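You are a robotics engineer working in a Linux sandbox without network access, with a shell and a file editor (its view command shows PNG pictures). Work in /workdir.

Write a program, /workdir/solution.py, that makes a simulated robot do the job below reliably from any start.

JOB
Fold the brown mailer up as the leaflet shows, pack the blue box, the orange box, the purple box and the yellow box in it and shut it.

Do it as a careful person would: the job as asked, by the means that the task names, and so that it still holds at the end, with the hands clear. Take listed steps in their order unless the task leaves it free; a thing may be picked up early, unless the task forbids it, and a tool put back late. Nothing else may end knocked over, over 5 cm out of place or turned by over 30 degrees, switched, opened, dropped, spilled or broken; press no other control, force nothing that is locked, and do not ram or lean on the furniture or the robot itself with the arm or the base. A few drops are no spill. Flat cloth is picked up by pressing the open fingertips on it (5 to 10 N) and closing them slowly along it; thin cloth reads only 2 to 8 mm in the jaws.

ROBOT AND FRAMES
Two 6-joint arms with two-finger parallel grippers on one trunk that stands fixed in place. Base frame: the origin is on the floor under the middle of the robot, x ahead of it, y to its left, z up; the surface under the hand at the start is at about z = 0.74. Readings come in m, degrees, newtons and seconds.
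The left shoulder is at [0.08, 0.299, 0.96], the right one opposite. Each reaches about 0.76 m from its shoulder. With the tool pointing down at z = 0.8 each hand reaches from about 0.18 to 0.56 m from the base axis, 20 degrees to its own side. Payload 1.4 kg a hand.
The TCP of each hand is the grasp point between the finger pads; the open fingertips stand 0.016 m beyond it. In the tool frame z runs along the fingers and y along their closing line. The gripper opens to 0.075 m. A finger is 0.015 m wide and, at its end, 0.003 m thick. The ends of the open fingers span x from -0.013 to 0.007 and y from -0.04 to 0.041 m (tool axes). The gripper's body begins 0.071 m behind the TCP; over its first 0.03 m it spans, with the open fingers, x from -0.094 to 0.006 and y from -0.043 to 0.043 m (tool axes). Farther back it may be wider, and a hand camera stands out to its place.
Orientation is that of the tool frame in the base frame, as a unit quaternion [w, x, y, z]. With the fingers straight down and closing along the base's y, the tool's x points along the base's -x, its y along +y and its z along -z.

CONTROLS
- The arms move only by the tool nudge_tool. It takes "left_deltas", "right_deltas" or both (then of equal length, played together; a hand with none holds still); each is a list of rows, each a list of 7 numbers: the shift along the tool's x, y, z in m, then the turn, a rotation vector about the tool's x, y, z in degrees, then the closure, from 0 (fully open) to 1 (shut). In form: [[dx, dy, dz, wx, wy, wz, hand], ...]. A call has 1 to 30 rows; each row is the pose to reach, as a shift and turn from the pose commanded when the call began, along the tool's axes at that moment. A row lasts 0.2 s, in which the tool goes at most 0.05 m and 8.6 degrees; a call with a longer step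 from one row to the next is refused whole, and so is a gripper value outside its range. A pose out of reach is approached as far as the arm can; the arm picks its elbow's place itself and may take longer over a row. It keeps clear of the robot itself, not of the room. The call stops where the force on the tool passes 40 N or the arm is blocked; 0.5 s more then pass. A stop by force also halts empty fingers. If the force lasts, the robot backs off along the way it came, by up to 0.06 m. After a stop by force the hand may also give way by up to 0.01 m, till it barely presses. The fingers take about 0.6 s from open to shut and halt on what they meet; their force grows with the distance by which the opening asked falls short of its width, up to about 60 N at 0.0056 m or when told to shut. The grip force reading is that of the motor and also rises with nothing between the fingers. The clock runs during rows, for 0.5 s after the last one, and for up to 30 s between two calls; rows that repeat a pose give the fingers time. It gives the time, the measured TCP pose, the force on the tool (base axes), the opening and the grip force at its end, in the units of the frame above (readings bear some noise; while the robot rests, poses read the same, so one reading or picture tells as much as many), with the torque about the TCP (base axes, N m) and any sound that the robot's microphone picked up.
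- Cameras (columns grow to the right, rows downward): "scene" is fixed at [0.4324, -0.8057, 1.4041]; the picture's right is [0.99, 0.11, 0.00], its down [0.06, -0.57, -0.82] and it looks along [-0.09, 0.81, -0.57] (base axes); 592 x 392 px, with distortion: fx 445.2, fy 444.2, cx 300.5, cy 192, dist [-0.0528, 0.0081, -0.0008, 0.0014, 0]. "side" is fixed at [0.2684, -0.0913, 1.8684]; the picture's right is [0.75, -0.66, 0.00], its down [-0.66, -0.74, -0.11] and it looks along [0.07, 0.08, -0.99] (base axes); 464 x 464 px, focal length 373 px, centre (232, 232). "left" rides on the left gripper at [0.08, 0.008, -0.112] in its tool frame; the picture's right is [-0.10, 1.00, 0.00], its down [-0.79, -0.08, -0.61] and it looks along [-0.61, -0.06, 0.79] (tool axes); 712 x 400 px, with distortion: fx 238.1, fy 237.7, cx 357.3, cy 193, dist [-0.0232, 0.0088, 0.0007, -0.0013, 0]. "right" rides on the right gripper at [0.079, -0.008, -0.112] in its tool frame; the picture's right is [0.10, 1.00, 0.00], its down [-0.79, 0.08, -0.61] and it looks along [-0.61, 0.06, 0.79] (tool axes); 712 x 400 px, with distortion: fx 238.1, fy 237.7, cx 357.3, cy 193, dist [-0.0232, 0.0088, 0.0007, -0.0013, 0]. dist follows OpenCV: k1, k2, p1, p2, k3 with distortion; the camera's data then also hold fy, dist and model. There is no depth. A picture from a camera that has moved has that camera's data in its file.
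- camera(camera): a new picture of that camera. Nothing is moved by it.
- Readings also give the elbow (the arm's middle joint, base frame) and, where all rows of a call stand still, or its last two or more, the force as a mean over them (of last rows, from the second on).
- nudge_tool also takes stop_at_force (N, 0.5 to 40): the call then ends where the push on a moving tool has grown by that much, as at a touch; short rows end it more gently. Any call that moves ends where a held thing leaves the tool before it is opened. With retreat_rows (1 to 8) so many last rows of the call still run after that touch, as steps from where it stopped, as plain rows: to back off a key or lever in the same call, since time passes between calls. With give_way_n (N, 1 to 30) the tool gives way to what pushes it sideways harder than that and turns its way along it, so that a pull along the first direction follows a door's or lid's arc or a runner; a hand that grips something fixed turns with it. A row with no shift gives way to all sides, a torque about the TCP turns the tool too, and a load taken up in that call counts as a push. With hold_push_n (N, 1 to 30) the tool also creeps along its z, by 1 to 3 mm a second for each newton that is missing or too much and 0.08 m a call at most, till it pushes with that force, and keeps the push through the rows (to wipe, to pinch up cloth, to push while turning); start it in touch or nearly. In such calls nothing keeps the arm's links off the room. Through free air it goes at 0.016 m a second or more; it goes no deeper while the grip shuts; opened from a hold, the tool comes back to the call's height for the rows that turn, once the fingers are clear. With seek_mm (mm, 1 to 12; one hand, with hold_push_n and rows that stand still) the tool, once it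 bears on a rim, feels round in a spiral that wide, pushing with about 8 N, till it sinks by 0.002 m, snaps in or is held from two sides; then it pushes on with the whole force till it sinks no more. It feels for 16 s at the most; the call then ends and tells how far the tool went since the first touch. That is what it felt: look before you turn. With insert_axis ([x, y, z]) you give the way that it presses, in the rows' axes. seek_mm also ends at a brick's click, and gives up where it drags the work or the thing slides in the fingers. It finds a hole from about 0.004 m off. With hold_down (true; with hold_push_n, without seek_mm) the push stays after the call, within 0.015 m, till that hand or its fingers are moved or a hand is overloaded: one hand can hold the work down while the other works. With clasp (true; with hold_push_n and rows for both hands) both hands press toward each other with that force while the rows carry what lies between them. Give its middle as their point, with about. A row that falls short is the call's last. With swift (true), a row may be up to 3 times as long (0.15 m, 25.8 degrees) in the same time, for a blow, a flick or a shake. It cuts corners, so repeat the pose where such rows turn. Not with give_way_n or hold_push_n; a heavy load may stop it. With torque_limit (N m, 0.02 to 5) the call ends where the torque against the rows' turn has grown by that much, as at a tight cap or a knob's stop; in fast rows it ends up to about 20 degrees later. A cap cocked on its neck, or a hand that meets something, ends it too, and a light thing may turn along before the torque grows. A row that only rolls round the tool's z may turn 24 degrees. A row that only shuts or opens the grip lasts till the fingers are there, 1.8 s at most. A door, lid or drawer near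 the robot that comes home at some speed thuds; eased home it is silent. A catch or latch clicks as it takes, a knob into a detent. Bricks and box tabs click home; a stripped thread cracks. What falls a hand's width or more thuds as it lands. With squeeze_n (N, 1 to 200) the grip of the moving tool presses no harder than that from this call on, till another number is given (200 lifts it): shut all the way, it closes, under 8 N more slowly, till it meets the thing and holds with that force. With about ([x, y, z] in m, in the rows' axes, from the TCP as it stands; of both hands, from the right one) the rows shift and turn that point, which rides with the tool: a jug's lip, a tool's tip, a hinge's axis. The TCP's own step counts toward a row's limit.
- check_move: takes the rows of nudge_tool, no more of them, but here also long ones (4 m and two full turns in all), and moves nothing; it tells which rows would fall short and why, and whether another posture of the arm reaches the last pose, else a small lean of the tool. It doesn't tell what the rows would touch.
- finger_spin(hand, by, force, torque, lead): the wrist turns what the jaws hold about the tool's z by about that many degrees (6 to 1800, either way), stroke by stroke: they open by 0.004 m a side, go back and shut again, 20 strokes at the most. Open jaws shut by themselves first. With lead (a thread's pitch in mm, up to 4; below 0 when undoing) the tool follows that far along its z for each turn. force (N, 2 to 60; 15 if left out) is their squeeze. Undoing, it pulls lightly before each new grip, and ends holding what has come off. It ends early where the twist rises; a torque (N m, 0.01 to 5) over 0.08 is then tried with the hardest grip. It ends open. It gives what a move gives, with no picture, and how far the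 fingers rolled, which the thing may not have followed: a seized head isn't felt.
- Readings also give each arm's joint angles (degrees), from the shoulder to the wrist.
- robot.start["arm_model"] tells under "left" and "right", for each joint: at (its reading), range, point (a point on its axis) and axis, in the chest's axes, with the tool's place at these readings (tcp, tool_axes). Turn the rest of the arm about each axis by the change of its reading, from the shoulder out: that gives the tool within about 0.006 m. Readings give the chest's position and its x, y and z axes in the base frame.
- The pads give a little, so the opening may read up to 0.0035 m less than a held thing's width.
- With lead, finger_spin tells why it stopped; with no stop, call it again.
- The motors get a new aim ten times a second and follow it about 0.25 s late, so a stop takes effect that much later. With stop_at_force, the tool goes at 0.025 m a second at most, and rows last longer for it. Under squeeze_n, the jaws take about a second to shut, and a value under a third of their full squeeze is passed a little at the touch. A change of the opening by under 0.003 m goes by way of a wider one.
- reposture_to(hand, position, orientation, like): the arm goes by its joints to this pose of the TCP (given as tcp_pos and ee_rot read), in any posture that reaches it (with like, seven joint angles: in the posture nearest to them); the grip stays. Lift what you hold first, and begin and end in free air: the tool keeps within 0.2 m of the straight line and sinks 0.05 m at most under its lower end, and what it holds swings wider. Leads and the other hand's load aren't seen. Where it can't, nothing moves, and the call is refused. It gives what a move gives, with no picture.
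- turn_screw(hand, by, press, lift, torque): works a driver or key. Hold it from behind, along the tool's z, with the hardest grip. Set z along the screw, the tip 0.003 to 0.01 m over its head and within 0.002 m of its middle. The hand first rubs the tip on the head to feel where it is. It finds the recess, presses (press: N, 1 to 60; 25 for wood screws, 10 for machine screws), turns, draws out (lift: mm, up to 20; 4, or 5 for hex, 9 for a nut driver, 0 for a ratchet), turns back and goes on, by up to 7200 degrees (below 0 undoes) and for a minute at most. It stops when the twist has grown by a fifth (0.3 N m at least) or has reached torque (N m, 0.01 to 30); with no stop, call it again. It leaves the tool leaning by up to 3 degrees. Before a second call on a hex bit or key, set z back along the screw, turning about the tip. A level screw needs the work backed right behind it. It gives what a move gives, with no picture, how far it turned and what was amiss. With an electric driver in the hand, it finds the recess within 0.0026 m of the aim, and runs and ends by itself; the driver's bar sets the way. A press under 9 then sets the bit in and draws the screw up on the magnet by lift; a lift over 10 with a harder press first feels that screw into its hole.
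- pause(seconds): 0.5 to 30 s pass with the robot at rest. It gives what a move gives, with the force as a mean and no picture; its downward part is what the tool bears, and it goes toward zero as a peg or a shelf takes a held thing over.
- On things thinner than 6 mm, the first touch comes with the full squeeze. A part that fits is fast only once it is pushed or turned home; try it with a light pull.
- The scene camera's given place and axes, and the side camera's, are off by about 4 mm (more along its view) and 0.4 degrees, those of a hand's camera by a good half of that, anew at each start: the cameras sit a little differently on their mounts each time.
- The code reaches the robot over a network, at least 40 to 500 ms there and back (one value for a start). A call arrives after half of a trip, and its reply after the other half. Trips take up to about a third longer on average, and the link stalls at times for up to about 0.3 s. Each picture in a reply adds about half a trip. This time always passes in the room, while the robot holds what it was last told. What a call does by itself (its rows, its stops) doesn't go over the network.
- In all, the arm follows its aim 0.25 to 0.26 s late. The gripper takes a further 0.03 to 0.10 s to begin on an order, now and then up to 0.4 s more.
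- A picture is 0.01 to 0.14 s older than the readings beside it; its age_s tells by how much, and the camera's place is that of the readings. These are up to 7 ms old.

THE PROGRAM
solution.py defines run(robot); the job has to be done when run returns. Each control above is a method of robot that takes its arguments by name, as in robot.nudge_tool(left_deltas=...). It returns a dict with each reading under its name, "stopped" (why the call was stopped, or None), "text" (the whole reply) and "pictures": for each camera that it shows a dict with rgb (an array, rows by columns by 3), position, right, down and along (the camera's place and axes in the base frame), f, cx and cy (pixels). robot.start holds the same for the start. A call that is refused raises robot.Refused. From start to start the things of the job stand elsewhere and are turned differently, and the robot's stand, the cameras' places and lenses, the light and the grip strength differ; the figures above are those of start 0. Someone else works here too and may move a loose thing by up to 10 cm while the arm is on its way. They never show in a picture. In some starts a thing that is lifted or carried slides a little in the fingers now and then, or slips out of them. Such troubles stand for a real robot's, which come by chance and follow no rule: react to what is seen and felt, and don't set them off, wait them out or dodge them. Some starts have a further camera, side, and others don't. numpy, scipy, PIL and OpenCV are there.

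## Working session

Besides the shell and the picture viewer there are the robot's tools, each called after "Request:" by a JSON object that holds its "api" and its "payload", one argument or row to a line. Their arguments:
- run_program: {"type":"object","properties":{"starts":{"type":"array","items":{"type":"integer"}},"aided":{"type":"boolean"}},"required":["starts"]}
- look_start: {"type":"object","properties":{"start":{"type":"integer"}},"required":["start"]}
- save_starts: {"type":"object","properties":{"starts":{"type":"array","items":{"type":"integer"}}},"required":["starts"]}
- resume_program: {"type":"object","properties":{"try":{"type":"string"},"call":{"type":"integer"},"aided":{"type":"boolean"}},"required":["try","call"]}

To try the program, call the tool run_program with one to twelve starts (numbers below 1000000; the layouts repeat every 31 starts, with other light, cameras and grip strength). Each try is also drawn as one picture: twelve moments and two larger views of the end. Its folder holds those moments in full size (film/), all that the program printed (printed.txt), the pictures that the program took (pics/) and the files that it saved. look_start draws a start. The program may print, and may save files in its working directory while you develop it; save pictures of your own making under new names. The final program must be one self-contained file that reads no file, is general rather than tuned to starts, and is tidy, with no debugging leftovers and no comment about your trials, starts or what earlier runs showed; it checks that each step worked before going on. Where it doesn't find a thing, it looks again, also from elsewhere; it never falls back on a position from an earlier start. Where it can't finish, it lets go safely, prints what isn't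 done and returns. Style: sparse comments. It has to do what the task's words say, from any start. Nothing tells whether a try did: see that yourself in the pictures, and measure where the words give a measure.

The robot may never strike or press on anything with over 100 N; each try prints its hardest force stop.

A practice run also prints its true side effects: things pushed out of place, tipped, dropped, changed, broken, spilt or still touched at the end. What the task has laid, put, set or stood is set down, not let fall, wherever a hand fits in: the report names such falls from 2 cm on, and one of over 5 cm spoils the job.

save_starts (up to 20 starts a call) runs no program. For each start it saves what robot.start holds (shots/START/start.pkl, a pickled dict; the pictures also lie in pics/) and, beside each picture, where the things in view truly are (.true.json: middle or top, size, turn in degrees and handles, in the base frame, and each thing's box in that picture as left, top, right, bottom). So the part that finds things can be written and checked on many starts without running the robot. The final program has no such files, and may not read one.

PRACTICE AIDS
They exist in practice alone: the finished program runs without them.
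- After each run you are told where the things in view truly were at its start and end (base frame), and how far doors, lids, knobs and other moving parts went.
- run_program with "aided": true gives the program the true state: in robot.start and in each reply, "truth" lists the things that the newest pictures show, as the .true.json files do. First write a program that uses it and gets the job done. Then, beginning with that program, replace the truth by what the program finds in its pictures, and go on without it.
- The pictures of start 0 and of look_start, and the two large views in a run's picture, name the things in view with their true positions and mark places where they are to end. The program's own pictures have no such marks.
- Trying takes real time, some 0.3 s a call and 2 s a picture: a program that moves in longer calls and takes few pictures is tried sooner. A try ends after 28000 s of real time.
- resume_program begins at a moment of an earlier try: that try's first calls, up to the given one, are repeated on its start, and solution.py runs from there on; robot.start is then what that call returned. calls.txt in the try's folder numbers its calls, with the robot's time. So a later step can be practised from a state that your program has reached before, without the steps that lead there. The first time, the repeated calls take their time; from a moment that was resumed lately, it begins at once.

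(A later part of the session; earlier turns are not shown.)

Request:
{"api": "run_program", "payload": {
  "starts": [64,74,75,77,78,79,80,81,82,83,84,85],
  "aided": true
}}

```text
start 64: the program ran to its end; ended at 1264 s after 628 calls; force stops 0; side effects: none; picture: runs/102_start64/film.png
truly, at the start (base frame, m): brown mailer middle [0.44, 0.054, 0.741], turned -103.0 degrees; blue box middle [0.383, 0.377, 0.757], turned -138.0 degrees; brown mailer inside top [0.444, 0.053, 0.743], turned -103.0 degrees; orange box middle [0.609, 0.283, 0.754], turned 18.0 degrees; purple box middle [0.306, -0.275, 0.754], turned 67.0 degrees; yellow box middle [0.458, -0.296, 0.751], turned -3.0 degrees; brown mailer front wall middle [0.359, 0.072, 0.741], turned to 0.0 degrees (shut 90.0, open 0.0); brown mailer left front ear middle [0.387, 0.193, 0.741], turned to -0.0 degrees (shut 90.0, open 0.0); brown mailer right front ear middle [0.333, -0.05, 0.741], turned to -0.0 degrees (shut 90.0, open 0.0); brown mailer right inner wall middle [0.399, -0.134, 0.741], turned to 0.0 degrees (shut 90.0, open 0.0); brown mailer right wall top middle [0.405, -0.104, 0.741], turned to 0.0 degrees (shut 90.0, open 0.0); brown mailer left outer wall middle [0.469, 0.182, 0.741], turned to -0.0 degrees (shut 90.0, open 0.0); brown mailer right outer wall middle [0.412, -0.074, 0.741], turned to -0.0 degrees (shut 90.0, open 0.0); brown mailer left wall top middle [0.476, 0.212, 0.741], turned to 0.0 degrees (shut 90.0, open 0.0); brown mailer left inner wall middle [0.482, 0.241, 0.741], turned to 0.0 degrees (shut 90.0, open 0.0); brown mailer right back ear middle [0.494, -0.086, 0.741], turned to 0.0 degrees (shut 90.0, open 0.0)
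truly, at the end (base frame, m): brown mailer middle [0.403, 0.0, 0.741], turned -90.0 degrees; blue box middle [0.381, 0.031, 0.76], turned 90.0 degrees; brown mailer inside top [0.407, 0.0, 0.743], turned -90.0 degrees; orange box middle [0.428, 0.04, 0.757], turned -89.0 degrees; purple box middle [0.428, -0.041, 0.757], turned 89.0 degrees; yellow box middle [0.381, -0.055, 0.754], turned 90.0 degrees; brown mailer right wall top middle [0.403, -0.1, 0.796], turned to 93.6 degrees (shut 90.0, open 0.0); brown mailer left wall top middle [0.403, 0.101, 0.796], turned to 92.8 degrees (shut 90.0, open 0.0); brown mailer right outer wall middle [0.403, -0.103, 0.769], turned to 89.5 degrees (shut 90.0, open 0.0); brown mailer left outer wall middle [0.403, 0.104, 0.769], turned to 89.5 degrees (shut 90.0, open 0.0); brown mailer right lid wing middle [0.403, -0.092, 0.774], turned to 88.9 degrees (shut 90.0, open 0.0); brown mailer right inner wall middle [0.403, -0.096, 0.769], turned to 85.7 degrees (shut 90.0, open 0.0); brown mailer left lid wing middle [0.403, 0.093, 0.774], turned to 88.9 degrees (shut 90.0, open 0.0); brown mailer left inner wall middle [0.403, 0.097, 0.769], turned to 86.4 degrees (shut 90.0, open 0.0); brown mailer lid middle [0.403, 0.0, 0.794], turned to 91.0 degrees (shut 90.0, open 0.0); brown mailer front wall middle [0.346, 0.001, 0.769], turned to 89.0 degrees (shut 90.0, open 0.0)
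truly, parts that move: brown mailer front wall turns from 90 (shut) to 0 (open) degrees: 0 at the start, 0 to 161.6 on the way, 89 at the end; brown mailer left front ear turns from 90 (shut) to 0 (open) degrees: -0 at the start, -78.8 to 149.9 on the way, 89.5 at the end; brown mailer right front ear turns from 90 (shut) to 0 (open) degrees: -0 at the start, -78.8 to 149.1 on the way, 89.5 at the end; brown mailer right inner wall turns from 90 (shut) to 0 (open) degrees: 0 at the start, -5.6 to 102.3 on the way, 85.7 at the end; brown mailer right wall top turns from 90 (shut) to 0 (open) degrees: 0 at the start, 0 to 102.2 on the way, 93.6 at the end; brown mailer left outer wall turns from 90 (shut) to 0 (open) degrees: -0 at the start, -0.7 to 90.5 on the way, 89.5 at the end; brown mailer right outer wall turns from 90 (shut) to 0 (open) degrees: -0 at the start, -0.1 to 90.5 on the way, 89.5 at the end; brown mailer left wall top turns from 90 (shut) to 0 (open) degrees: 0 at the start, 0 to 100.6 on the way, 92.8 at the end

start 74: the program ran to its end; ended at 1367 s after 641 calls; force stops 0; side effects: none; picture: runs/102_start74/film.png
truly, at the start (base frame, m): brown mailer middle [0.303, -0.04, 0.741], turned -77.0 degrees; blue box middle [0.481, 0.328, 0.757], turned 70.0 degrees; brown mailer inside top [0.307, -0.039, 0.743], turned -77.0 degrees; orange box middle [0.544, 0.139, 0.754], turned -26.0 degrees; purple box middle [0.303, -0.332, 0.754], turned -47.0 degrees; yellow box middle [0.423, -0.278, 0.751], turned -125.0 degrees; brown mailer right wall top middle [0.34, -0.197, 0.741], turned to 0.0 degrees (shut 90.0, open 0.0); brown mailer right outer wall middle [0.333, -0.167, 0.741], turned to -0.0 degrees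 (shut 90.0, open 0.0); brown mailer right inner wall middle [0.347, -0.227, 0.741], turned to 0.0 degrees (shut 90.0, open 0.0); brown mailer left back ear middle [0.355, 0.101, 0.741], turned to 0.0 degrees (shut 90.0, open 0.0); brown mailer left outer wall middle [0.273, 0.088, 0.741], turned to -0.0 degrees (shut 90.0, open 0.0); brown mailer left wall top middle [0.266, 0.118, 0.741], turned to 0.0 degrees (shut 90.0, open 0.0); brown mailer left inner wall middle [0.259, 0.147, 0.741], turned to 0.0 degrees (shut 90.0, open 0.0); brown mailer right front ear middle [0.251, -0.18, 0.741], turned to -0.0 degrees (shut 90.0, open 0.0); brown mailer right back ear middle [0.412, -0.142, 0.741], turned to 0.0 degrees (shut 90.0, open 0.0); brown mailer left lid wing middle [0.441, 0.108, 0.741], turned to 0.0 degrees (shut 90.0, open 0.0)
truly, at the end (base frame, m): brown mailer middle [0.403, -0.002, 0.741], turned -92.0 degrees; blue box middle [0.384, 0.027, 0.76], turned 88.0 degrees; brown mailer inside top [0.407, -0.002, 0.743], turned -92.0 degrees; orange box middle [0.431, 0.033, 0.757], turned -90.0 degrees; purple box middle [0.429, -0.04, 0.757], turned 88.0 degrees; yellow box middle [0.379, -0.055, 0.754], turned -92.0 degrees; brown mailer right wall top middle [0.4, -0.102, 0.796], turned to 92.4 degrees (shut 90.0, open 0.0); brown mailer left wall top middle [0.406, 0.098, 0.796], turned to 93.3 degrees (shut 90.0, open 0.0); brown mailer right outer wall middle [0.4, -0.105, 0.769], turned to 89.5 degrees (shut 90.0, open 0.0); brown mailer left outer wall middle [0.406, 0.102, 0.769], turned to 89.5 degrees (shut 90.0, open 0.0); brown mailer right lid wing middle [0.4, -0.094, 0.774], turned to 88.9 degrees (shut 90.0, open 0.0); brown mailer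 right inner wall middle [0.4, -0.098, 0.769], turned to 86.9 degrees (shut 90.0, open 0.0); brown mailer left lid wing middle [0.405, 0.09, 0.774], turned to 90.7 degrees (shut 90.0, open 0.0); brown mailer left inner wall middle [0.405, 0.094, 0.769], turned to 85.9 degrees (shut 90.0, open 0.0); brown mailer lid middle [0.403, -0.002, 0.794], turned to 91.0 degrees (shut 90.0, open 0.0); brown mailer front wall middle [0.346, 0.0, 0.769], turned to 89.0 degrees (shut 90.0, open 0.0)
truly, parts that move: brown mailer right wall top turns from 90 (shut) to 0 (open) degrees: 0 at the start, 0 to 99.2 on the way, 92.4 at the end; brown mailer right outer wall turns from 90 (shut) to 0 (open) degrees: -0 at the start, -0.1 to 90.5 on the way, 89.5 at the end; brown mailer right inner wall turns from 90 (shut) to 0 (open) degrees: 0 at the start, -2.4 to 110 on the way, 86.9 at the end; brown mailer left back ear turns from 90 (shut) to 0 (open) degrees: 0 at the start, -78.8 to 149.2 on the way, 89.5 at the end; brown mailer left outer wall turns from 90 (shut) to 0 (open) degrees: -0 at the start, -3.7 to 90.5 on the way, 89.5 at the end; brown mailer left wall top turns from 90 (shut) to 0 (open) degrees: 0 at the start, 0 to 105 on the way, 93.3 at the end; brown mailer left inner wall turns from 90 (shut) to 0 (open) degrees: 0 at the start, -5.6 to 102.2 on the way, 85.9 at the end; brown mailer right front ear turns from 90 (shut) to 0 (open) degrees: -0 at the start, -78.9 to 150.3 on the way, 89.5 at the end

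start 75: the program ran to its end; ended at 1261 s after 630 calls; force stops 0; side effects: none; picture: runs/102_start75/film.png
truly, at the start (base frame, m): brown mailer middle [0.329, 0.114, 0.741], turned -119.0 degrees; blue box middle [0.368, 0.425, 0.757], turned 41.0 degrees; brown mailer inside top [0.332, 0.112, 0.743], turned -119.0 degrees; orange box middle [0.528, 0.255, 0.754], turned 32.0 degrees; purple box middle [0.559, -0.287, 0.754], turned 93.0 degrees; yellow box middle [0.32, -0.187, 0.751], turned 55.0 degrees; brown mailer left outer wall middle [0.391, 0.229, 0.741], turned to -0.0 degrees (shut 90.0, open 0.0); brown mailer left front ear middle [0.316, 0.263, 0.741], turned to -0.0 degrees (shut 90.0, open 0.0); brown mailer left wall top middle [0.406, 0.256, 0.741], turned to 0.0 degrees (shut 90.0, open 0.0); brown mailer front wall middle [0.255, 0.154, 0.741], turned to 0.0 degrees (shut 90.0, open 0.0); brown mailer left inner wall middle [0.421, 0.283, 0.741], turned to 0.0 degrees (shut 90.0, open 0.0); brown mailer left back ear middle [0.461, 0.184, 0.741], turned to 0.0 degrees (shut 90.0, open 0.0); brown mailer right wall top middle [0.252, -0.028, 0.741], turned to 0.0 degrees (shut 90.0, open 0.0); brown mailer right outer wall middle [0.266, -0.001, 0.741], turned to -0.0 degrees (shut 90.0, open 0.0); brown mailer right inner wall middle [0.237, -0.055, 0.741], turned to 0.0 degrees (shut 90.0, open 0.0); brown mailer right back ear middle [0.342, -0.035, 0.741], turned to 0.0 degrees (shut 90.0, open 0.0)
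truly, at the end (base frame, m): brown mailer middle [0.408, -0.002, 0.741], turned -92.0 degrees; blue box middle [0.391, 0.033, 0.76], turned -92.0 degrees; brown mailer inside top [0.412, -0.002, 0.743], turned -92.0 degrees; orange box middle [0.437, 0.034, 0.757], turned -90.0 degrees; purple box middle [0.43, -0.044, 0.757], turned 88.0 degrees; brown mailer right wall top middle [0.405, -0.102, 0.796], turned to 92.2 degrees (shut 90.0, open 0.0); brown mailer left wall top middle [0.412, 0.098, 0.796], turned to 91.9 degrees (shut 90.0, open 0.0); brown mailer right outer wall middle [0.405, -0.106, 0.769], turned to 89.5 degrees (shut 90.0, open 0.0); brown mailer left outer wall middle [0.412, 0.101, 0.769], turned to 89.5 degrees (shut 90.0, open 0.0); brown mailer right lid wing middle [0.405, -0.095, 0.774], turned to 88.9 degrees (shut 90.0, open 0.0); brown mailer right inner wall middle [0.405, -0.099, 0.769], turned to 87.0 degrees (shut 90.0, open 0.0); brown mailer left lid wing middle [0.411, 0.09, 0.774], turned to 88.9 degrees (shut 90.0, open 0.0); brown mailer left inner wall middle [0.411, 0.094, 0.769], turned to 87.3 degrees (shut 90.0, open 0.0); brown mailer lid middle [0.409, -0.002, 0.794], turned to 91.0 degrees (shut 90.0, open 0.0); brown mailer front wall middle [0.351, 0.0, 0.769], turned to 89.0 degrees (shut 90.0, open 0.0); brown mailer tuck flap middle [0.354, -0.001, 0.768], turned to 88.6 degrees (shut 90.0, open 0.0)
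truly, parts that move: brown mailer left outer wall turns from 90 (shut) to 0 (open) degrees: -0 at the start, -2.9 to 90.5 on the way, 89.5 at the end; brown mailer left front ear turns from 90 (shut) to 0 (open) degrees: -0 at the start, -78.9 to 146.9 on the way, 89.5 at the end; brown mailer left wall top turns from 90 (shut) to 0 (open) degrees: 0 at the start, 0 to 99 on the way, 91.9 at the end; brown mailer front wall turns from 90 (shut) to 0 (open) degrees: 0 at the start, 0 to 161.5 on the way, 89 at the end; brown mailer left inner wall turns from 90 (shut) to 0 (open) degrees: 0 at the start, -2.7 to 110.9 on the way, 87.3 at the end; brown mailer left back ear turns from 90 (shut) to 0 (open) degrees: 0 at the start, -78.8 to 153.5 on the way, 89.5 at the end; brown mailer right wall top turns from 90 (shut) to 0 (open) degrees: 0 at the start, 0 to 99.1 on the way, 92.2 at the end; brown mailer right outer wall turns from 90 (shut) to 0 (open) degrees: -0 at the start, -0.1 to 90.5 on the way, 89.5 at the end

start 77: the program ran to its end; ended at 1438 s after 681 calls; force stops 0; side effects: none; picture: runs/102_start77/film.png
truly, at the start (base frame, m): brown mailer middle [0.341, 0.168, 0.741], turned -101.0 degrees; blue box middle [0.291, 0.474, 0.757], turned 106.0 degrees; brown mailer inside top [0.345, 0.167, 0.743], turned -101.0 degrees; orange box middle [0.557, 0.378, 0.754], turned -15.0 degrees; purple box middle [0.609, -0.075, 0.754], turned -32.0 degrees; yellow box middle [0.285, -0.192, 0.751], turned -76.0 degrees; brown mailer right wall top middle [0.31, 0.009, 0.741], turned to 0.0 degrees (shut 90.0, open 0.0); brown mailer right inner wall middle [0.305, -0.021, 0.741], turned to 0.0 degrees (shut 90.0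, open 0.0); brown mailer right outer wall middle [0.316, 0.039, 0.741], turned to -0.0 degrees (shut 90.0, open 0.0); brown mailer right front ear middle [0.236, 0.061, 0.741], turned to -0.0 degrees (shut 90.0, open 0.0); brown mailer right back ear middle [0.399, 0.03, 0.741], turned to 0.0 degrees (shut 90.0, open 0.0); brown mailer left front ear middle [0.284, 0.306, 0.741], turned to -0.0 degrees (shut 90.0, open 0.0); brown mailer left outer wall middle [0.366, 0.297, 0.741], turned to -0.0 degrees (shut 90.0, open 0.0); brown mailer front wall middle [0.259, 0.184, 0.741], turned to 0.0 degrees (shut 90.0, open 0.0); brown mailer left wall top middle [0.372, 0.327, 0.741], turned to 0.0 degrees (shut 90.0, open 0.0); brown mailer left inner wall middle [0.378, 0.357, 0.741], turned to 0.0 degrees (shut 90.0, open 0.0)
truly, at the end (base frame, m): brown mailer middle [0.41, -0.001, 0.741], turned -90.0 degrees; blue box middle [0.39, 0.029, 0.76], turned 90.0 degrees; brown mailer inside top [0.414, -0.001, 0.743], turned -90.0 degrees; orange box middle [0.435, 0.036, 0.757], turned -89.0 degrees; purple box middle [0.434, -0.038, 0.757], turned -92.0 degrees; brown mailer right wall top middle [0.409, -0.101, 0.796], turned to 91.9 degrees (shut 90.0, open 0.0); brown mailer left wall top middle [0.41, 0.099, 0.796], turned to 92.6 degrees (shut 90.0, open 0.0); brown mailer right outer wall middle [0.409, -0.105, 0.769], turned to 89.5 degrees (shut 90.0, open 0.0); brown mailer left outer wall middle [0.41, 0.102, 0.769], turned to 89.5 degrees (shut 90.0, open 0.0); brown mailer right lid wing middle [0.409, -0.094, 0.774], turned to 88.9 degrees (shut 90.0, open 0.0); brown mailer right inner wall middle [0.409, -0.098, 0.769], turned to 87.4 degrees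 (shut 90.0, open 0.0); brown mailer left lid wing middle [0.41, 0.091, 0.774], turned to 88.9 degrees (shut 90.0, open 0.0); brown mailer left inner wall middle [0.41, 0.095, 0.769], turned to 86.6 degrees (shut 90.0, open 0.0); brown mailer lid middle [0.41, -0.001, 0.794], turned to 91.0 degrees (shut 90.0, open 0.0); brown mailer front wall middle [0.353, -0.001, 0.769], turned to 89.0 degrees (shut 90.0, open 0.0); brown mailer tuck flap middle [0.356, -0.001, 0.768], turned to 88.6 degrees (shut 90.0, open 0.0)
truly, parts that move: brown mailer right wall top turns from 90 (shut) to 0 (open) degrees: 0 at the start, 0 to 99.2 on the way, 91.9 at the end; brown mailer right inner wall turns from 90 (shut) to 0 (open) degrees: 0 at the start, -2.5 to 111.1 on the way, 87.4 at the end; brown mailer right outer wall turns from 90 (shut) to 0 (open) degrees: -0 at the start, -1.2 to 90.5 on the way, 89.5 at the end; brown mailer right front ear turns from 90 (shut) to 0 (open) degrees: -0 at the start, -78.8 to 150.3 on the way, 89.5 at the end; brown mailer right back ear turns from 90 (shut) to 0 (open) degrees: 0 at the start, -78.8 to 148.9 on the way, 89.5 at the end; brown mailer left front ear turns from 90 (shut) to 0 (open) degrees: -0 at the start, -78.8 to 150.8 on the way, 89.5 at the end; brown mailer left outer wall turns from 90 (shut) to 0 (open) degrees: -0 at the start, -1.2 to 90.4 on the way, 89.5 at the end; brown mailer front wall turns from 90 (shut) to 0 (open) degrees: 0 at the start, 0 to 161.5 on the way, 89 at the end

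start 78: the program ran to its end; ended at 1499 s after 633 calls; force stops 0; side effects: none; picture: runs/102_start78/film.png
truly, at the start (base frame, m): brown mailer middle [0.4, -0.049, 0.741], turned -89.0 degrees; blue box middle [0.457, 0.328, 0.757], turned 102.0 degrees; brown mailer inside top [0.404, -0.049, 0.743], turned -89.0 degrees; orange box middle [0.673, 0.11, 0.754], turned -122.0 degrees; purple box middle [0.667, -0.241, 0.754], turned -167.0 degrees; yellow box middle [0.552, -0.227, 0.751], turned 33.0 degrees; brown mailer right front ear middle [0.32, -0.175, 0.741], turned to -0.0 degrees (shut 90.0, open 0.0); brown mailer left front ear middle [0.315, 0.074, 0.741], turned to -0.0 degrees (shut 90.0, open 0.0); brown mailer right outer wall middle [0.402, -0.18, 0.741], turned to 0.0 degrees (shut 90.0, open 0.0); brown mailer right wall top middle [0.403, -0.211, 0.741], turned to 0.0 degrees (shut 90.0, open 0.0); brown mailer right inner wall middle [0.403, -0.241, 0.741], turned to 0.0 degrees (shut 90.0, open 0.0); brown mailer left wall top middle [0.397, 0.113, 0.741], turned to 0.0 degrees (shut 90.0, open 0.0); brown mailer left inner wall middle [0.397, 0.143, 0.741], turned to 0.0 degrees (shut 90.0, open 0.0); brown mailer left outer wall middle [0.398, 0.082, 0.741], turned to -0.0 degrees (shut 90.0, open 0.0); brown mailer front wall middle [0.316, -0.05, 0.741], turned to -0.0 degrees (shut 90.0, open 0.0); brown mailer right back ear middle [0.485, -0.172, 0.741], turned to 0.0 degrees (shut 90.0, open 0.0)
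truly, at the end (base frame, m): brown mailer middle [0.404, 0.0, 0.741], turned -89.0 degrees; blue box middle [0.384, 0.027, 0.76], turned 91.0 degrees; brown mailer inside top [0.408, 0.0, 0.743], turned -89.0 degrees; orange box middle [0.429, 0.037, 0.757], turned -88.0 degrees; purple box middle [0.428, -0.037, 0.757], turned -92.0 degrees; brown mailer right wall top middle [0.405, -0.1, 0.796], turned to 92.5 degrees (shut 90.0, open 0.0); brown mailer left wall top middle [0.403, 0.1, 0.796], turned to 92.2 degrees (shut 90.0, open 0.0); brown mailer right outer wall middle [0.405, -0.103, 0.769], turned to 89.5 degrees (shut 90.0, open 0.0); brown mailer left outer wall middle [0.403, 0.104, 0.769], turned to 89.5 degrees (shut 90.0, open 0.0); brown mailer right lid wing middle [0.405, -0.092, 0.774], turned to 89.7 degrees (shut 90.0, open 0.0); brown mailer right inner wall middle [0.405, -0.096, 0.769], turned to 86.8 degrees (shut 90.0, open 0.0); brown mailer left lid wing middle [0.403, 0.092, 0.774], turned to 90.4 degrees (shut 90.0, open 0.0); brown mailer left inner wall middle [0.403, 0.096, 0.769], turned to 87.0 degrees (shut 90.0, open 0.0); brown mailer lid middle [0.405, 0.0, 0.794], turned to 91.0 degrees (shut 90.0, open 0.0); brown mailer front wall middle [0.347, -0.001, 0.769], turned to 89.0 degrees (shut 90.0, open 0.0); brown mailer tuck flap middle [0.35, 0.0, 0.768], turned to 88.6 degrees (shut 90.0, open 0.0)
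truly, parts that move: brown mailer right front ear turns from 90 (shut) to 0 (open) degrees: -0 at the start, -78.9 to 151 on the way, 89.5 at the end; brown mailer left front ear turns from 90 (shut) to 0 (open) degrees: -0 at the start, -78.9 to 149.3 on the way, 89.5 at the end; brown mailer right outer wall turns from 90 (shut) to 0 (open) degrees: 0 at the start, -0.2 to 90.4 on the way, 89.5 at the end; brown mailer right wall top turns from 90 (shut) to 0 (open) degrees: 0 at the start, 0 to 105.1 on the way, 92.5 at the end; brown mailer right inner wall turns from 90 (shut) to 0 (open) degrees: 0 at the start, -5.6 to 111.1 on the way, 86.8 at the end; brown mailer left wall top turns from 90 (shut) to 0 (open) degrees: 0 at the start, 0 to 100.5 on the way, 92.2 at the end; brown mailer left inner wall turns from 90 (shut) to 0 (open) degrees: 0 at the start, -2.1 to 110.5 on the way, 87 at the end; brown mailer left outer wall turns from 90 (shut) to 0 (open) degrees: -0 at the start, -0.1 to 90.5 on the way, 89.5 at the end

start 79: the program ran to its end; ended at 1278 s after 614 calls; force stops 0; side effects: none; picture: runs/102_start79/film.png
truly, at the start (base frame, m): brown mailer middle [0.395, 0.001, 0.741], turned -128.0 degrees; blue box middle [0.407, 0.263, 0.757], turned -30.0 degrees; brown mailer inside top [0.399, -0.001, 0.743], turned -128.0 degrees; orange box middle [0.542, 0.309, 0.754], turned -77.0 degrees; purple box middle [0.457, -0.299, 0.754], turned -157.0 degrees; yellow box middle [0.305, -0.433, 0.751], turned -137.0 degrees; brown mailer right back ear middle [0.384, -0.148, 0.741], turned to 0.0 degrees (shut 90.0, open 0.0); brown mailer front wall middle [0.329, 0.052, 0.741], turned to 0.0 degrees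 (shut 90.0, open 0.0); brown mailer right wall top middle [0.296, -0.127, 0.741], turned to 0.0 degrees (shut 90.0, open 0.0); brown mailer right inner wall middle [0.278, -0.151, 0.741], turned to 0.0 degrees (shut 90.0, open 0.0); brown mailer right outer wall middle [0.315, -0.103, 0.741], turned to -0.0 degrees (shut 90.0, open 0.0); brown mailer left front ear middle [0.406, 0.15, 0.741], turned to -0.0 degrees (shut 90.0, open 0.0); brown mailer right lid wing middle [0.459, -0.19, 0.741], turned to 0.0 degrees (shut 90.0, open 0.0); brown mailer right front ear middle [0.254, -0.047, 0.741], turned to -0.0 degrees (shut 90.0, open 0.0); brown mailer back wall middle [0.462, -0.05, 0.741], turned to -0.0 degrees (shut 90.0, open 0.0); brown mailer left outer wall middle [0.476, 0.105, 0.741], turned to -0.0 degrees (shut 90.0, open 0.0)
truly, at the end (base frame, m): brown mailer middle [0.407, -0.001, 0.741], turned -91.0 degrees; blue box middle [0.39, 0.03, 0.76], turned -90.0 degrees; brown mailer inside top [0.411, -0.001, 0.743], turned -91.0 degrees; orange box middle [0.435, 0.038, 0.757], turned -89.0 degrees; purple box middle [0.435, -0.037, 0.757], turned -92.0 degrees; yellow box middle [0.386, -0.053, 0.754], turned -91.0 degrees; brown mailer left wall top middle [0.408, 0.1, 0.796], turned to 92.3 degrees (shut 90.0, open 0.0); brown mailer right wall top middle [0.406, -0.101, 0.796], turned to 93.1 degrees (shut 90.0, open 0.0); brown mailer left outer wall middle [0.408, 0.103, 0.769], turned to 89.5 degrees (shut 90.0, open 0.0); brown mailer right outer wall middle [0.406, -0.104, 0.769], turned to 89.5 degrees (shut 90.0, open 0.0); brown mailer left lid wing middle [0.408, 0.092, 0.774], turned to 88.9 degrees (shut 90.0, open 0.0); brown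 mailer right lid wing middle [0.406, -0.093, 0.774], turned to 88.9 degrees (shut 90.0, open 0.0); brown mailer left inner wall middle [0.408, 0.096, 0.769], turned to 87.0 degrees (shut 90.0, open 0.0); brown mailer right inner wall middle [0.406, -0.097, 0.769], turned to 86.2 degrees (shut 90.0, open 0.0); brown mailer lid middle [0.407, -0.001, 0.794], turned to 91.0 degrees (shut 90.0, open 0.0); brown mailer front wall middle [0.35, 0.0, 0.769], turned to 89.0 degrees (shut 90.0, open 0.0)
truly, parts that move: brown mailer right back ear turns from 90 (shut) to 0 (open) degrees: 0 at the start, -78.8 to 145 on the way, 89.5 at the end; brown mailer front wall turns from 90 (shut) to 0 (open) degrees: 0 at the start, 0 to 161.6 on the way, 89 at the end; brown mailer right wall top turns from 90 (shut) to 0 (open) degrees: 0 at the start, 0 to 100.8 on the way, 93.1 at the end; brown mailer right inner wall turns from 90 (shut) to 0 (open) degrees: 0 at the start, -3.2 to 111.3 on the way, 86.2 at the end; brown mailer right outer wall turns from 90 (shut) to 0 (open) degrees: -0 at the start, -0.1 to 90.4 on the way, 89.5 at the end; brown mailer left front ear turns from 90 (shut) to 0 (open) degrees: -0 at the start, -78.9 to 149.6 on the way, 89.5 at the end; brown mailer right lid wing turns from 90 (shut) to 0 (open) degrees: 0 at the start, 0 to 164.3 on the way, 88.9 at the end; brown mailer right front ear turns from 90 (shut) to 0 (open) degrees: -0 at the start, -78.9 to 148.6 on the way, 89.5 at the end

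start 80: the program ran to its end; ended at 1326 s after 659 calls; force stops 0; side effects: none; picture: runs/102_start80/film.png
truly, at the start (base frame, m): brown mailer middle [0.335, -0.109, 0.741], turned -73.0 degrees; blue box middle [0.214, 0.312, 0.757], turned 15.0 degrees; brown mailer inside top [0.339, -0.108, 0.743], turned -73.0 degrees; orange box middle [0.344, 0.295, 0.754], turned -106.0 degrees; purple box middle [0.267, -0.334, 0.754], turned 67.0 degrees; yellow box middle [0.34, -0.386, 0.751], turned 147.0 degrees; brown mailer left wall top middle [0.288, 0.046, 0.741], turned to 0.0 degrees (shut 90.0, open 0.0); brown mailer left outer wall middle [0.297, 0.016, 0.741], turned to -0.0 degrees (shut 90.0, open 0.0); brown mailer left inner wall middle [0.279, 0.075, 0.741], turned to 0.0 degrees (shut 90.0, open 0.0); brown mailer left front ear middle [0.22, -0.014, 0.741], turned to -0.0 degrees (shut 90.0, open 0.0); brown mailer left back ear middle [0.378, 0.034, 0.741], turned to 0.0 degrees (shut 90.0, open 0.0); brown mailer right front ear middle [0.292, -0.253, 0.741], turned to -0.0 degrees (shut 90.0, open 0.0); brown mailer front wall middle [0.255, -0.134, 0.741], turned to 0.0 degrees (shut 90.0, open 0.0); brown mailer right outer wall middle [0.373, -0.235, 0.741], turned to -0.0 degrees (shut 90.0, open 0.0); brown mailer right wall top middle [0.382, -0.264, 0.741], turned to 0.0 degrees (shut 90.0, open 0.0); brown mailer back wall middle [0.415, -0.085, 0.741], turned to -0.0 degrees (shut 90.0, open 0.0)
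truly, at the end (base frame, m): brown mailer middle [0.413, 0.0, 0.741], turned -90.0 degrees; blue box middle [0.396, 0.036, 0.76], turned -90.0 degrees; brown mailer inside top [0.417, 0.0, 0.743], turned -90.0 degrees; orange box middle [0.439, 0.039, 0.757], turned -89.0 degrees; purple box middle [0.44, -0.036, 0.757], turned 88.0 degrees; yellow box middle [0.392, -0.054, 0.754], turned -90.0 degrees; brown mailer right wall top middle [0.413, -0.1, 0.796], turned to 92.1 degrees (shut 90.0, open 0.0); brown mailer left wall top middle [0.413, 0.1, 0.796], turned to 92.8 degrees (shut 90.0, open 0.0); brown mailer right outer wall middle [0.413, -0.103, 0.769], turned to 89.5 degrees (shut 90.0, open 0.0); brown mailer left outer wall middle [0.413, 0.104, 0.769], turned to 89.5 degrees (shut 90.0, open 0.0); brown mailer right lid wing middle [0.413, -0.092, 0.774], turned to 88.9 degrees (shut 90.0, open 0.0); brown mailer right inner wall middle [0.413, -0.096, 0.769], turned to 87.2 degrees (shut 90.0, open 0.0); brown mailer left lid wing middle [0.413, 0.093, 0.774], turned to 88.9 degrees (shut 90.0, open 0.0); brown mailer left inner wall middle [0.413, 0.097, 0.769], turned to 86.5 degrees (shut 90.0, open 0.0); brown mailer lid middle [0.413, 0.0, 0.794], turned to 91.0 degrees (shut 90.0, open 0.0); brown mailer front wall middle [0.356, 0.0, 0.769], turned to 89.0 degrees (shut 90.0, open 0.0)
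truly, parts that move: brown mailer left wall top turns from 90 (shut) to 0 (open) degrees: 0 at the start, 0 to 99.3 on the way, 92.8 at the end; brown mailer left outer wall turns from 90 (shut) to 0 (open) degrees: -0 at the start, -1.9 to 90.5 on the way, 89.5 at the end; brown mailer left inner wall turns from 90 (shut) to 0 (open) degrees: 0 at the start, -5.4 to 111.2 on the way, 86.5 at the end; brown mailer left front ear turns from 90 (shut) to 0 (open) degrees: -0 at the start, -78.9 to 147.9 on the way, 89.5 at the end; brown mailer left back ear turns from 90 (shut) to 0 (open) degrees: 0 at the start, -78.7 to 147.1 on the way, 89.4 at the end; brown mailer right front ear turns from 90 (shut) to 0 (open) degrees: -0 at the start, -78.9 to 147.7 on the way, 89.5 at the end; brown mailer front wall turns from 90 (shut) to 0 (open) degrees: 0 at the start, 0 to 161.5 on the way, 89 at the end; brown mailer right outer wall turns from 90 (shut) to 0 (open) degrees: -0 at the start, -0.2 to 90.4 on the way, 89.5 at the end

start 81: the program ran to its end; ended at 1381 s after 647 calls; force stops 0; side effects: none; picture: runs/102_start81/film.png
truly, at the start (base frame, m): brown mailer middle [0.404, -0.068, 0.741], turned -86.0 degrees; blue box middle [0.464, 0.223, 0.757], turned 20.0 degrees; brown mailer inside top [0.408, -0.068, 0.743], turned -86.0 degrees; orange box middle [0.689, 0.128, 0.754], turned 89.0 degrees; purple box middle [0.429, -0.351, 0.754], turned 35.0 degrees; yellow box middle [0.626, -0.313, 0.751], turned -39.0 degrees; brown mailer left front ear middle [0.314, 0.051, 0.741], turned to -0.0 degrees (shut 90.0, open 0.0); brown mailer left outer wall middle [0.396, 0.063, 0.741], turned to -0.0 degrees (shut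 90.0, open 0.0); brown mailer left wall top middle [0.394, 0.094, 0.741], turned to 0.0 degrees (shut 90.0, open 0.0); brown mailer left inner wall middle [0.392, 0.124, 0.741], turned to 0.0 degrees (shut 90.0, open 0.0); brown mailer front wall middle [0.321, -0.073, 0.741], turned to 0.0 degrees (shut 90.0, open 0.0); brown mailer left back ear middle [0.479, 0.062, 0.741], turned to 0.0 degrees (shut 90.0, open 0.0); brown mailer back wall middle [0.488, -0.063, 0.741], turned to -0.0 degrees (shut 90.0, open 0.0); brown mailer left lid wing middle [0.564, 0.055, 0.741], turned to 0.0 degrees (shut 90.0, open 0.0); brown mailer right front ear middle [0.33, -0.198, 0.741], turned to -0.0 degrees (shut 90.0, open 0.0); brown mailer lid middle [0.57, -0.057, 0.741], turned to -0.0 degrees (shut 90.0, open 0.0)
truly, at the end (base frame, m): brown mailer middle [0.404, 0.002, 0.741], turned -90.0 degrees; blue box middle [0.387, 0.035, 0.76], turned -90.0 degrees; brown mailer inside top [0.408, 0.002, 0.743], turned -90.0 degrees; orange box middle [0.431, 0.038, 0.757], turned 91.0 degrees; purple box middle [0.434, -0.037, 0.757], turned 89.0 degrees; yellow box middle [0.387, -0.048, 0.754], turned -90.0 degrees; brown mailer right wall top middle [0.403, -0.099, 0.796], turned to 94.1 degrees (shut 90.0, open 0.0); brown mailer left wall top middle [0.404, 0.102, 0.796], turned to 91.7 degrees (shut 90.0, open 0.0); brown mailer right outer wall middle [0.403, -0.102, 0.769], turned to 89.5 degrees (shut 90.0, open 0.0); brown mailer left outer wall middle [0.404, 0.105, 0.769], turned to 89.5 degrees (shut 90.0, open 0.0); brown mailer right lid wing middle [0.403, -0.091, 0.774], turned to 88.9 degrees (shut 90.0, open 0.0); brown mailer right inner wall middle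 [0.404, -0.095, 0.769], turned to 85.1 degrees (shut 90.0, open 0.0); brown mailer left lid wing middle [0.404, 0.094, 0.774], turned to 88.9 degrees (shut 90.0, open 0.0); brown mailer left inner wall middle [0.404, 0.098, 0.769], turned to 87.5 degrees (shut 90.0, open 0.0); brown mailer lid middle [0.404, 0.002, 0.794], turned to 91.0 degrees (shut 90.0, open 0.0); brown mailer front wall middle [0.347, 0.002, 0.769], turned to 89.0 degrees (shut 90.0, open 0.0)
truly, parts that move: brown mailer left front ear turns from 90 (shut) to 0 (open) degrees: -0 at the start, -78.9 to 148 on the way, 89.5 at the end; brown mailer left outer wall turns from 90 (shut) to 0 (open) degrees: -0 at the start, -0 to 90.4 on the way, 89.5 at the end; brown mailer left wall top turns from 90 (shut) to 0 (open) degrees: 0 at the start, 0 to 98.7 on the way, 91.7 at the end; brown mailer left inner wall turns from 90 (shut) to 0 (open) degrees: 0 at the start, -2.4 to 111.1 on the way, 87.5 at the end; brown mailer front wall turns from 90 (shut) to 0 (open) degrees: 0 at the start, 0 to 161.6 on the way, 89 at the end; brown mailer left back ear turns from 90 (shut) to 0 (open) degrees: 0 at the start, -78.8 to 145.6 on the way, 89.5 at the end; brown mailer back wall turns from 90 (shut) to 0 (open) degrees: -0 at the start, -0 to 162.6 on the way, 91.4 at the end; brown mailer left lid wing turns from 90 (shut) to 0 (open) degrees: 0 at the start, -0.1 to 164.7 on the way, 88.9 at the end

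start 82: the program ran to its end; ended at 1375 s after 650 calls; force stops 0; side effects: none; picture: runs/102_start82/film.png
truly, at the start (base frame, m): brown mailer middle [0.435, -0.082, 0.741], turned -96.0 degrees; blue box middle [0.356, 0.226, 0.757], turned -74.0 degrees; brown mailer inside top [0.439, -0.082, 0.743], turned -96.0 degrees; orange box middle [0.506, 0.41, 0.754], turned -15.0 degrees; purple box middle [0.708, -0.268, 0.754], turned 119.0 degrees; yellow box middle [0.629, -0.376, 0.751], turned 93.0 degrees; brown mailer right front ear middle [0.339, -0.197, 0.741], turned to -0.0 degrees (shut 90.0, open 0.0); brown mailer right outer wall middle [0.421, -0.212, 0.741], turned to -0.0 degrees (shut 90.0, open 0.0); brown mailer right wall top middle [0.417, -0.243, 0.741], turned to 0.0 degrees (shut 90.0, open 0.0); brown mailer right inner wall middle [0.414, -0.273, 0.741], turned to 0.0 degrees (shut 90.0, open 0.0); brown mailer front wall middle [0.352, -0.073, 0.741], turned to 0.0 degrees (shut 90.0, open 0.0); brown mailer right back ear middle [0.504, -0.215, 0.741], turned to 0.0 degrees (shut 90.0, open 0.0); brown mailer back wall middle [0.519, -0.091, 0.741], turned to -0.0 degrees (shut 90.0, open 0.0); brown mailer right lid wing middle [0.59, -0.212, 0.741], turned to 0.0 degrees (shut 90.0, open 0.0); brown mailer left front ear middle [0.366, 0.051, 0.741], turned to -0.0 degrees (shut 90.0, open 0.0); brown mailer left outer wall middle [0.449, 0.048, 0.741], turned to -0.0 degrees (shut 90.0, open 0.0)
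truly, at the end (base frame, m): brown mailer middle [0.414, -0.002, 0.741], turned -91.0 degrees; blue box middle [0.395, 0.029, 0.76], turned -90.0 degrees; brown mailer inside top [0.418, -0.002, 0.743], turned -91.0 degrees; orange box middle [0.439, 0.037, 0.757], turned -90.0 degrees; purple box middle [0.438, -0.037, 0.757], turned 88.0 degrees; brown mailer left wall top middle [0.416, 0.099, 0.796], turned to 92.6 degrees (shut 90.0, open 0.0); brown mailer right wall top middle [0.412, -0.102, 0.796], turned to 93.0 degrees (shut 90.0, open 0.0); brown mailer left outer wall middle [0.416, 0.102, 0.769], turned to 89.5 degrees (shut 90.0, open 0.0); brown mailer right outer wall middle [0.412, -0.105, 0.769], turned to 89.5 degrees (shut 90.0, open 0.0); brown mailer left lid wing middle [0.415, 0.091, 0.774], turned to 88.9 degrees (shut 90.0, open 0.0); brown mailer left inner wall middle [0.416, 0.095, 0.769], turned to 86.7 degrees (shut 90.0, open 0.0); brown mailer right lid wing middle [0.412, -0.094, 0.774], turned to 88.8 degrees (shut 90.0, open 0.0); brown mailer right inner wall middle [0.412, -0.098, 0.769], turned to 86.2 degrees (shut 90.0, open 0.0); brown mailer lid middle [0.414, -0.002, 0.794], turned to 91.0 degrees (shut 90.0, open 0.0); brown mailer front wall middle [0.357, -0.001, 0.769], turned to 89.0 degrees (shut 90.0, open 0.0); brown mailer tuck flap middle [0.36, -0.001, 0.768], turned to 88.6 degrees (shut 90.0, open 0.0)
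truly, parts that move: brown mailer right front ear turns from 90 (shut) to 0 (open) degrees: -0 at the start, -78.9 to 153.7 on the way, 89.5 at the end; brown mailer right outer wall turns from 90 (shut) to 0 (open) degrees: -0 at the start, -0.1 to 90.4 on the way, 89.5 at the end; brown mailer right wall top turns from 90 (shut) to 0 (open) degrees: 0 at the start, 0 to 100.3 on the way, 93 at the end; brown mailer right inner wall turns from 90 (shut) to 0 (open) degrees: 0 at the start, -5.5 to 110.7 on the way, 86.2 at the end; brown mailer front wall turns from 90 (shut) to 0 (open) degrees: 0 at the start, 0 to 161.4 on the way, 89 at the end; brown mailer right back ear turns from 90 (shut) to 0 (open) degrees: 0 at the start, -78.6 to 148.7 on the way, 89.5 at the end; brown mailer back wall turns from 90 (shut) to 0 (open) degrees: -0 at the start, -0.1 to 162.4 on the way, 91.4 at the end; brown mailer right lid wing turns from 90 (shut) to 0 (open) degrees: 0 at the start, 0 to 163.5 on the way, 88.8 at the end

start 83: the program ran to its end; ended at 1280 s after 620 calls; force stops 0; side effects: none; picture: runs/102_start83/film.png
truly, at the start (base frame, m): brown mailer middle [0.39, -0.084, 0.741], turned -55.0 degrees; blue box middle [0.357, 0.266, 0.757], turned 21.0 degrees; brown mailer inside top [0.393, -0.082, 0.743], turned -55.0 degrees; orange box middle [0.407, 0.18, 0.754], turned 171.0 degrees; purple box middle [0.33, -0.422, 0.754], turned -114.0 degrees; yellow box middle [0.542, -0.396, 0.751], turned 27.0 degrees; brown mailer left inner wall middle [0.281, 0.074, 0.741], turned to 0.0 degrees (shut 90.0, open 0.0); brown mailer left wall top middle [0.298, 0.049, 0.741], turned to 0.0 degrees (shut 90.0, open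 0.0); brown mailer left outer wall middle [0.315, 0.024, 0.741], turned to -0.0 degrees (shut 90.0, open 0.0); brown mailer left front ear middle [0.251, -0.028, 0.741], turned to -0.0 degrees (shut 90.0, open 0.0); brown mailer right front ear middle [0.393, -0.233, 0.741], turned to -0.0 degrees (shut 90.0, open 0.0); brown mailer front wall middle [0.321, -0.131, 0.741], turned to 0.0 degrees (shut 90.0, open 0.0); brown mailer left back ear middle [0.387, 0.066, 0.741], turned to 0.0 degrees (shut 90.0, open 0.0); brown mailer right outer wall middle [0.464, -0.192, 0.741], turned to -0.0 degrees (shut 90.0, open 0.0); brown mailer right wall top middle [0.482, -0.217, 0.741], turned to 0.0 degrees (shut 90.0, open 0.0); brown mailer right inner wall middle [0.499, -0.242, 0.741], turned to 0.0 degrees (shut 90.0, open 0.0)
truly, at the end (base frame, m): brown mailer middle [0.4, -0.004, 0.741], turned -91.0 degrees; blue box middle [0.382, 0.029, 0.76], turned -91.0 degrees; brown mailer inside top [0.404, -0.004, 0.743], turned -91.0 degrees; orange box middle [0.424, 0.036, 0.757], turned 90.0 degrees; purple box middle [0.428, -0.042, 0.757], turned -92.0 degrees; brown mailer left wall top middle [0.402, 0.097, 0.796], turned to 93.3 degrees (shut 90.0, open 0.0); brown mailer right wall top middle [0.399, -0.104, 0.796], turned to 92.0 degrees (shut 90.0, open 0.0); brown mailer left outer wall middle [0.402, 0.1, 0.769], turned to 89.5 degrees (shut 90.0, open 0.0); brown mailer right outer wall middle [0.399, -0.107, 0.769], turned to 89.5 degrees (shut 90.0, open 0.0); brown mailer left lid wing middle [0.402, 0.089, 0.774], turned to 88.9 degrees (shut 90.0, open 0.0); brown mailer left inner wall middle [0.402, 0.093, 0.769], turned to 85.9 degrees (shut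 90.0, open 0.0); brown mailer right lid wing middle [0.399, -0.095, 0.774], turned to 90.4 degrees (shut 90.0, open 0.0); brown mailer right inner wall middle [0.399, -0.1, 0.769], turned to 87.3 degrees (shut 90.0, open 0.0); brown mailer lid middle [0.401, -0.004, 0.794], turned to 91.0 degrees (shut 90.0, open 0.0); brown mailer front wall middle [0.343, -0.003, 0.769], turned to 89.0 degrees (shut 90.0, open 0.0); brown mailer tuck flap middle [0.346, -0.003, 0.768], turned to 88.6 degrees (shut 90.0, open 0.0)
truly, parts that move: brown mailer left inner wall turns from 90 (shut) to 0 (open) degrees: 0 at the start, -3.2 to 102.7 on the way, 85.9 at the end; brown mailer left wall top turns from 90 (shut) to 0 (open) degrees: 0 at the start, 0 to 98.7 on the way, 93.3 at the end; brown mailer left outer wall turns from 90 (shut) to 0 (open) degrees: -0 at the start, -0.5 to 90.4 on the way, 89.5 at the end; brown mailer left front ear turns from 90 (shut) to 0 (open) degrees: -0 at the start, -78.9 to 150.5 on the way, 89.5 at the end; brown mailer right front ear turns from 90 (shut) to 0 (open) degrees: -0 at the start, -78.9 to 152.4 on the way, 89.5 at the end; brown mailer front wall turns from 90 (shut) to 0 (open) degrees: 0 at the start, 0 to 161.5 on the way, 89 at the end; brown mailer left back ear turns from 90 (shut) to 0 (open) degrees: 0 at the start, -78.7 to 147.8 on the way, 89.4 at the end; brown mailer right outer wall turns from 90 (shut) to 0 (open) degrees: -0 at the start, -0.1 to 90.5 on the way, 89.5 at the end

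start 84: the program ran to its end; ended at 1416 s after 651 calls; force stops 0; side effects: none; picture: runs/102_start84/film.png
truly, at the start (base frame, m): brown mailer middle [0.335, -0.052, 0.741], turned -53.0 degrees; blue box middle [0.368, 0.373, 0.757], turned -17.0 degrees; brown mailer inside top [0.339, -0.05, 0.743], turned -53.0 degrees; orange box middle [0.507, 0.266, 0.754], turned -105.0 degrees; purple box middle [0.263, -0.328, 0.754], turned -60.0 degrees; yellow box middle [0.603, -0.243, 0.751], turned -134.0 degrees; brown mailer left back ear middle [0.327, 0.097, 0.741], turned to 0.0 degrees (shut 90.0, open 0.0); brown mailer front wall middle [0.268, -0.103, 0.741], turned to 0.0 degrees (shut 90.0, open 0.0); brown mailer left outer wall middle [0.257, 0.053, 0.741], turned to -0.0 degrees (shut 90.0, open 0.0); brown mailer left wall top middle [0.238, 0.077, 0.741], turned to 0.0 degrees (shut 90.0, open 0.0); brown mailer right front ear middle [0.344, -0.202, 0.741], turned to -0.0 degrees (shut 90.0, open 0.0); brown mailer left inner wall middle [0.22, 0.101, 0.741], turned to 0.0 degrees (shut 90.0, open 0.0); brown mailer left lid wing middle [0.402, 0.138, 0.741], turned to 0.0 degrees (shut 90.0, open 0.0); brown mailer right outer wall middle [0.414, -0.157, 0.741], turned to -0.0 degrees (shut 90.0, open 0.0); brown mailer back wall middle [0.403, -0.002, 0.741], turned to -0.0 degrees (shut 90.0, open 0.0); brown mailer right wall top middle [0.433, -0.182, 0.741], turned to 0.0 degrees (shut 90.0, open 0.0)
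truly, at the end (base frame, m): brown mailer middle [0.399, 0.003, 0.741], turned -92.0 degrees; blue box middle [0.378, 0.034, 0.76], turned -92.0 degrees; brown mailer inside top [0.403, 0.003, 0.743], turned -92.0 degrees; orange box middle [0.424, 0.039, 0.757], turned -90.0 degrees; purple box middle [0.423, -0.039, 0.757], turned -91.0 degrees; brown mailer right wall top middle [0.397, -0.097, 0.796], turned to 93.6 degrees (shut 90.0, open 0.0); brown mailer left wall top middle [0.402, 0.103, 0.796], turned to 92.0 degrees (shut 90.0, open 0.0); brown mailer right outer wall middle [0.397, -0.1, 0.769], turned to 89.5 degrees (shut 90.0, open 0.0); brown mailer right lid wing middle [0.397, -0.089, 0.774], turned to 88.4 degrees (shut 90.0, open 0.0); brown mailer right inner wall middle [0.397, -0.093, 0.769], turned to 86.1 degrees (shut 90.0, open 0.0); brown mailer left outer wall middle [0.402, 0.107, 0.769], turned to 89.5 degrees (shut 90.0, open 0.0); brown mailer left lid wing middle [0.402, 0.096, 0.774], turned to 88.9 degrees (shut 90.0, open 0.0); brown mailer left inner wall middle [0.402, 0.1, 0.769], turned to 87.3 degrees (shut 90.0, open 0.0); brown mailer lid middle [0.4, 0.003, 0.794], turned to 91.0 degrees (shut 90.0, open 0.0); brown mailer front wall middle [0.342, 0.005, 0.769], turned to 89.0 degrees (shut 90.0, open 0.0); brown mailer tuck flap middle [0.345, 0.005, 0.768], turned to 88.6 degrees (shut 90.0, open 0.0)
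truly, parts that move: brown mailer left back ear turns from 90 (shut) to 0 (open) degrees: 0 at the start, -78.8 to 149.5 on the way, 89.5 at the end; brown mailer front wall turns from 90 (shut) to 0 (open) degrees: 0 at the start, 0 to 161.6 on the way, 89 at the end; brown mailer left outer wall turns from 90 (shut) to 0 (open) degrees: -0 at the start, -0 to 90.4 on the way, 89.5 at the end; brown mailer left wall top turns from 90 (shut) to 0 (open) degrees: 0 at the start, 0 to 99.1 on the way, 92 at the end; brown mailer right front ear turns from 90 (shut) to 0 (open) degrees: -0 at the start, -78.9 to 146.5 on the way, 89.5 at the end; brown mailer left inner wall turns from 90 (shut) to 0 (open) degrees: 0 at the start, -1.7 to 111.5 on the way, 87.3 at the end; brown mailer left lid wing turns from 90 (shut) to 0 (open) degrees: 0 at the start, -0.1 to 163.9 on the way, 88.9 at the end; brown mailer right outer wall turns from 90 (shut) to 0 (open) degrees: -0 at the start, -4.4 to 90.5 on the way, 89.5 at the end

start 85: the program ran to its end; ended at 694 s after 322 calls; force stops 0; side effects: none; picture: runs/102_start85/film.png
truly, at the start (base frame, m): brown mailer middle [0.471, 0.045, 0.741], turned -92.0 degrees; blue box middle [0.462, 0.346, 0.757], turned -92.0 degrees; brown mailer inside top [0.475, 0.044, 0.743], turned -92.0 degrees; orange box middle [0.62, 0.262, 0.754], turned 72.0 degrees; purple box middle [0.554, -0.219, 0.754], turned -12.0 degrees; yellow box middle [0.661, -0.149, 0.751], turned -161.0 degrees; brown mailer left front ear middle [0.392, 0.172, 0.741], turned to -0.0 degrees (shut 90.0, open 0.0); brown mailer left outer wall middle [0.475, 0.175, 0.741], turned to -0.0 degrees (shut 90.0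, open 0.0); brown mailer left wall top middle [0.476, 0.206, 0.741], turned to 0.0 degrees (shut 90.0, open 0.0); brown mailer front wall middle [0.387, 0.047, 0.741], turned to 0.0 degrees (shut 90.0, open 0.0); brown mailer left inner wall middle [0.477, 0.237, 0.741], turned to 0.0 degrees (shut 90.0, open 0.0); brown mailer left back ear middle [0.557, 0.167, 0.741], turned to 0.0 degrees (shut 90.0, open 0.0); brown mailer back wall middle [0.555, 0.042, 0.741], turned to -0.0 degrees (shut 90.0, open 0.0); brown mailer right front ear middle [0.384, -0.078, 0.741], turned to -0.0 degrees (shut 90.0, open 0.0); brown mailer right outer wall middle [0.467, -0.086, 0.741], turned to -0.0 degrees (shut 90.0, open 0.0); brown mailer left lid wing middle [0.642, 0.151, 0.741], turned to 0.0 degrees (shut 90.0, open 0.0)
truly, at the end (base frame, m): brown mailer middle [0.423, -0.003, 0.741], turned -91.0 degrees; blue box middle [0.378, 0.445, 0.757], turned 0.0 degrees; brown mailer inside top [0.427, -0.003, 0.743], turned -91.0 degrees; orange box middle [0.495, 0.438, 0.754], turned 151.0 degrees; purple box middle [0.359, -0.452, 0.754], turned -1.0 degrees; yellow box middle [0.487, -0.459, 0.751], turned -151.0 degrees; brown mailer left inner wall middle [0.425, 0.174, 0.77], turned to 1.2 degrees (shut 90.0, open 0.0); brown mailer right inner wall middle [0.42, -0.178, 0.771], turned to 4.9 degrees (shut 90.0, open 0.0); brown mailer left front ear middle [0.359, 0.123, 0.766], turned to -1.4 degrees (shut 90.0, open 0.0); brown mailer right front ear middle [0.355, -0.127, 0.766], turned to -1.4 degrees (shut 90.0, open 0.0); brown mailer left wall top middle [0.425, 0.157, 0.745], turned to 55.0 degrees (shut 90.0, open 0.0); brown mailer left lid wing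 middle [0.497, 0.108, 0.851], turned to 0.5 degrees (shut 90.0, open 0.0); brown mailer right wall top middle [0.421, -0.163, 0.745], turned to 55.5 degrees (shut 90.0, open 0.0); brown mailer right lid wing middle [0.494, -0.116, 0.851], turned to 0.1 degrees (shut 90.0, open 0.0); brown mailer left outer wall middle [0.425, 0.128, 0.742], turned to 0.1 degrees (shut 90.0, open 0.0); brown mailer right outer wall middle [0.421, -0.134, 0.742], turned to 0.1 degrees (shut 90.0, open 0.0)
truly, parts that move: brown mailer left front ear turns from 90 (shut) to 0 (open) degrees: -0 at the start, -3.2 to 0.5 on the way, -1.4 at the end; brown mailer left outer wall turns from 90 (shut) to 0 (open) degrees: -0 at the start, -0.1 to 7.5 on the way, 0.1 at the end; brown mailer left wall top turns from 90 (shut) to 0 (open) degrees: 0 at the start, 0 to 100.2 on the way, 55 at the end; brown mailer front wall turns from 90 (shut) to 0 (open) degrees: 0 at the start, 0 to 135.9 on the way, 70.6 at the end; brown mailer left inner wall turns from 90 (shut) to 0 (open) degrees: 0 at the start, 0 to 14.6 on the way, 1.2 at the end; brown mailer left back ear turns from 90 (shut) to 0 (open) degrees: 0 at the start, -78.5 to 0.1 on the way, -43.4 at the end; brown mailer back wall turns from 90 (shut) to 0 (open) degrees: -0 at the start, -0 to 162.3 on the way, 82.2 at the end; brown mailer right front ear turns from 90 (shut) to 0 (open) degrees: -0 at the start, -3.2 to 1 on the way, -1.4 at the end
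```

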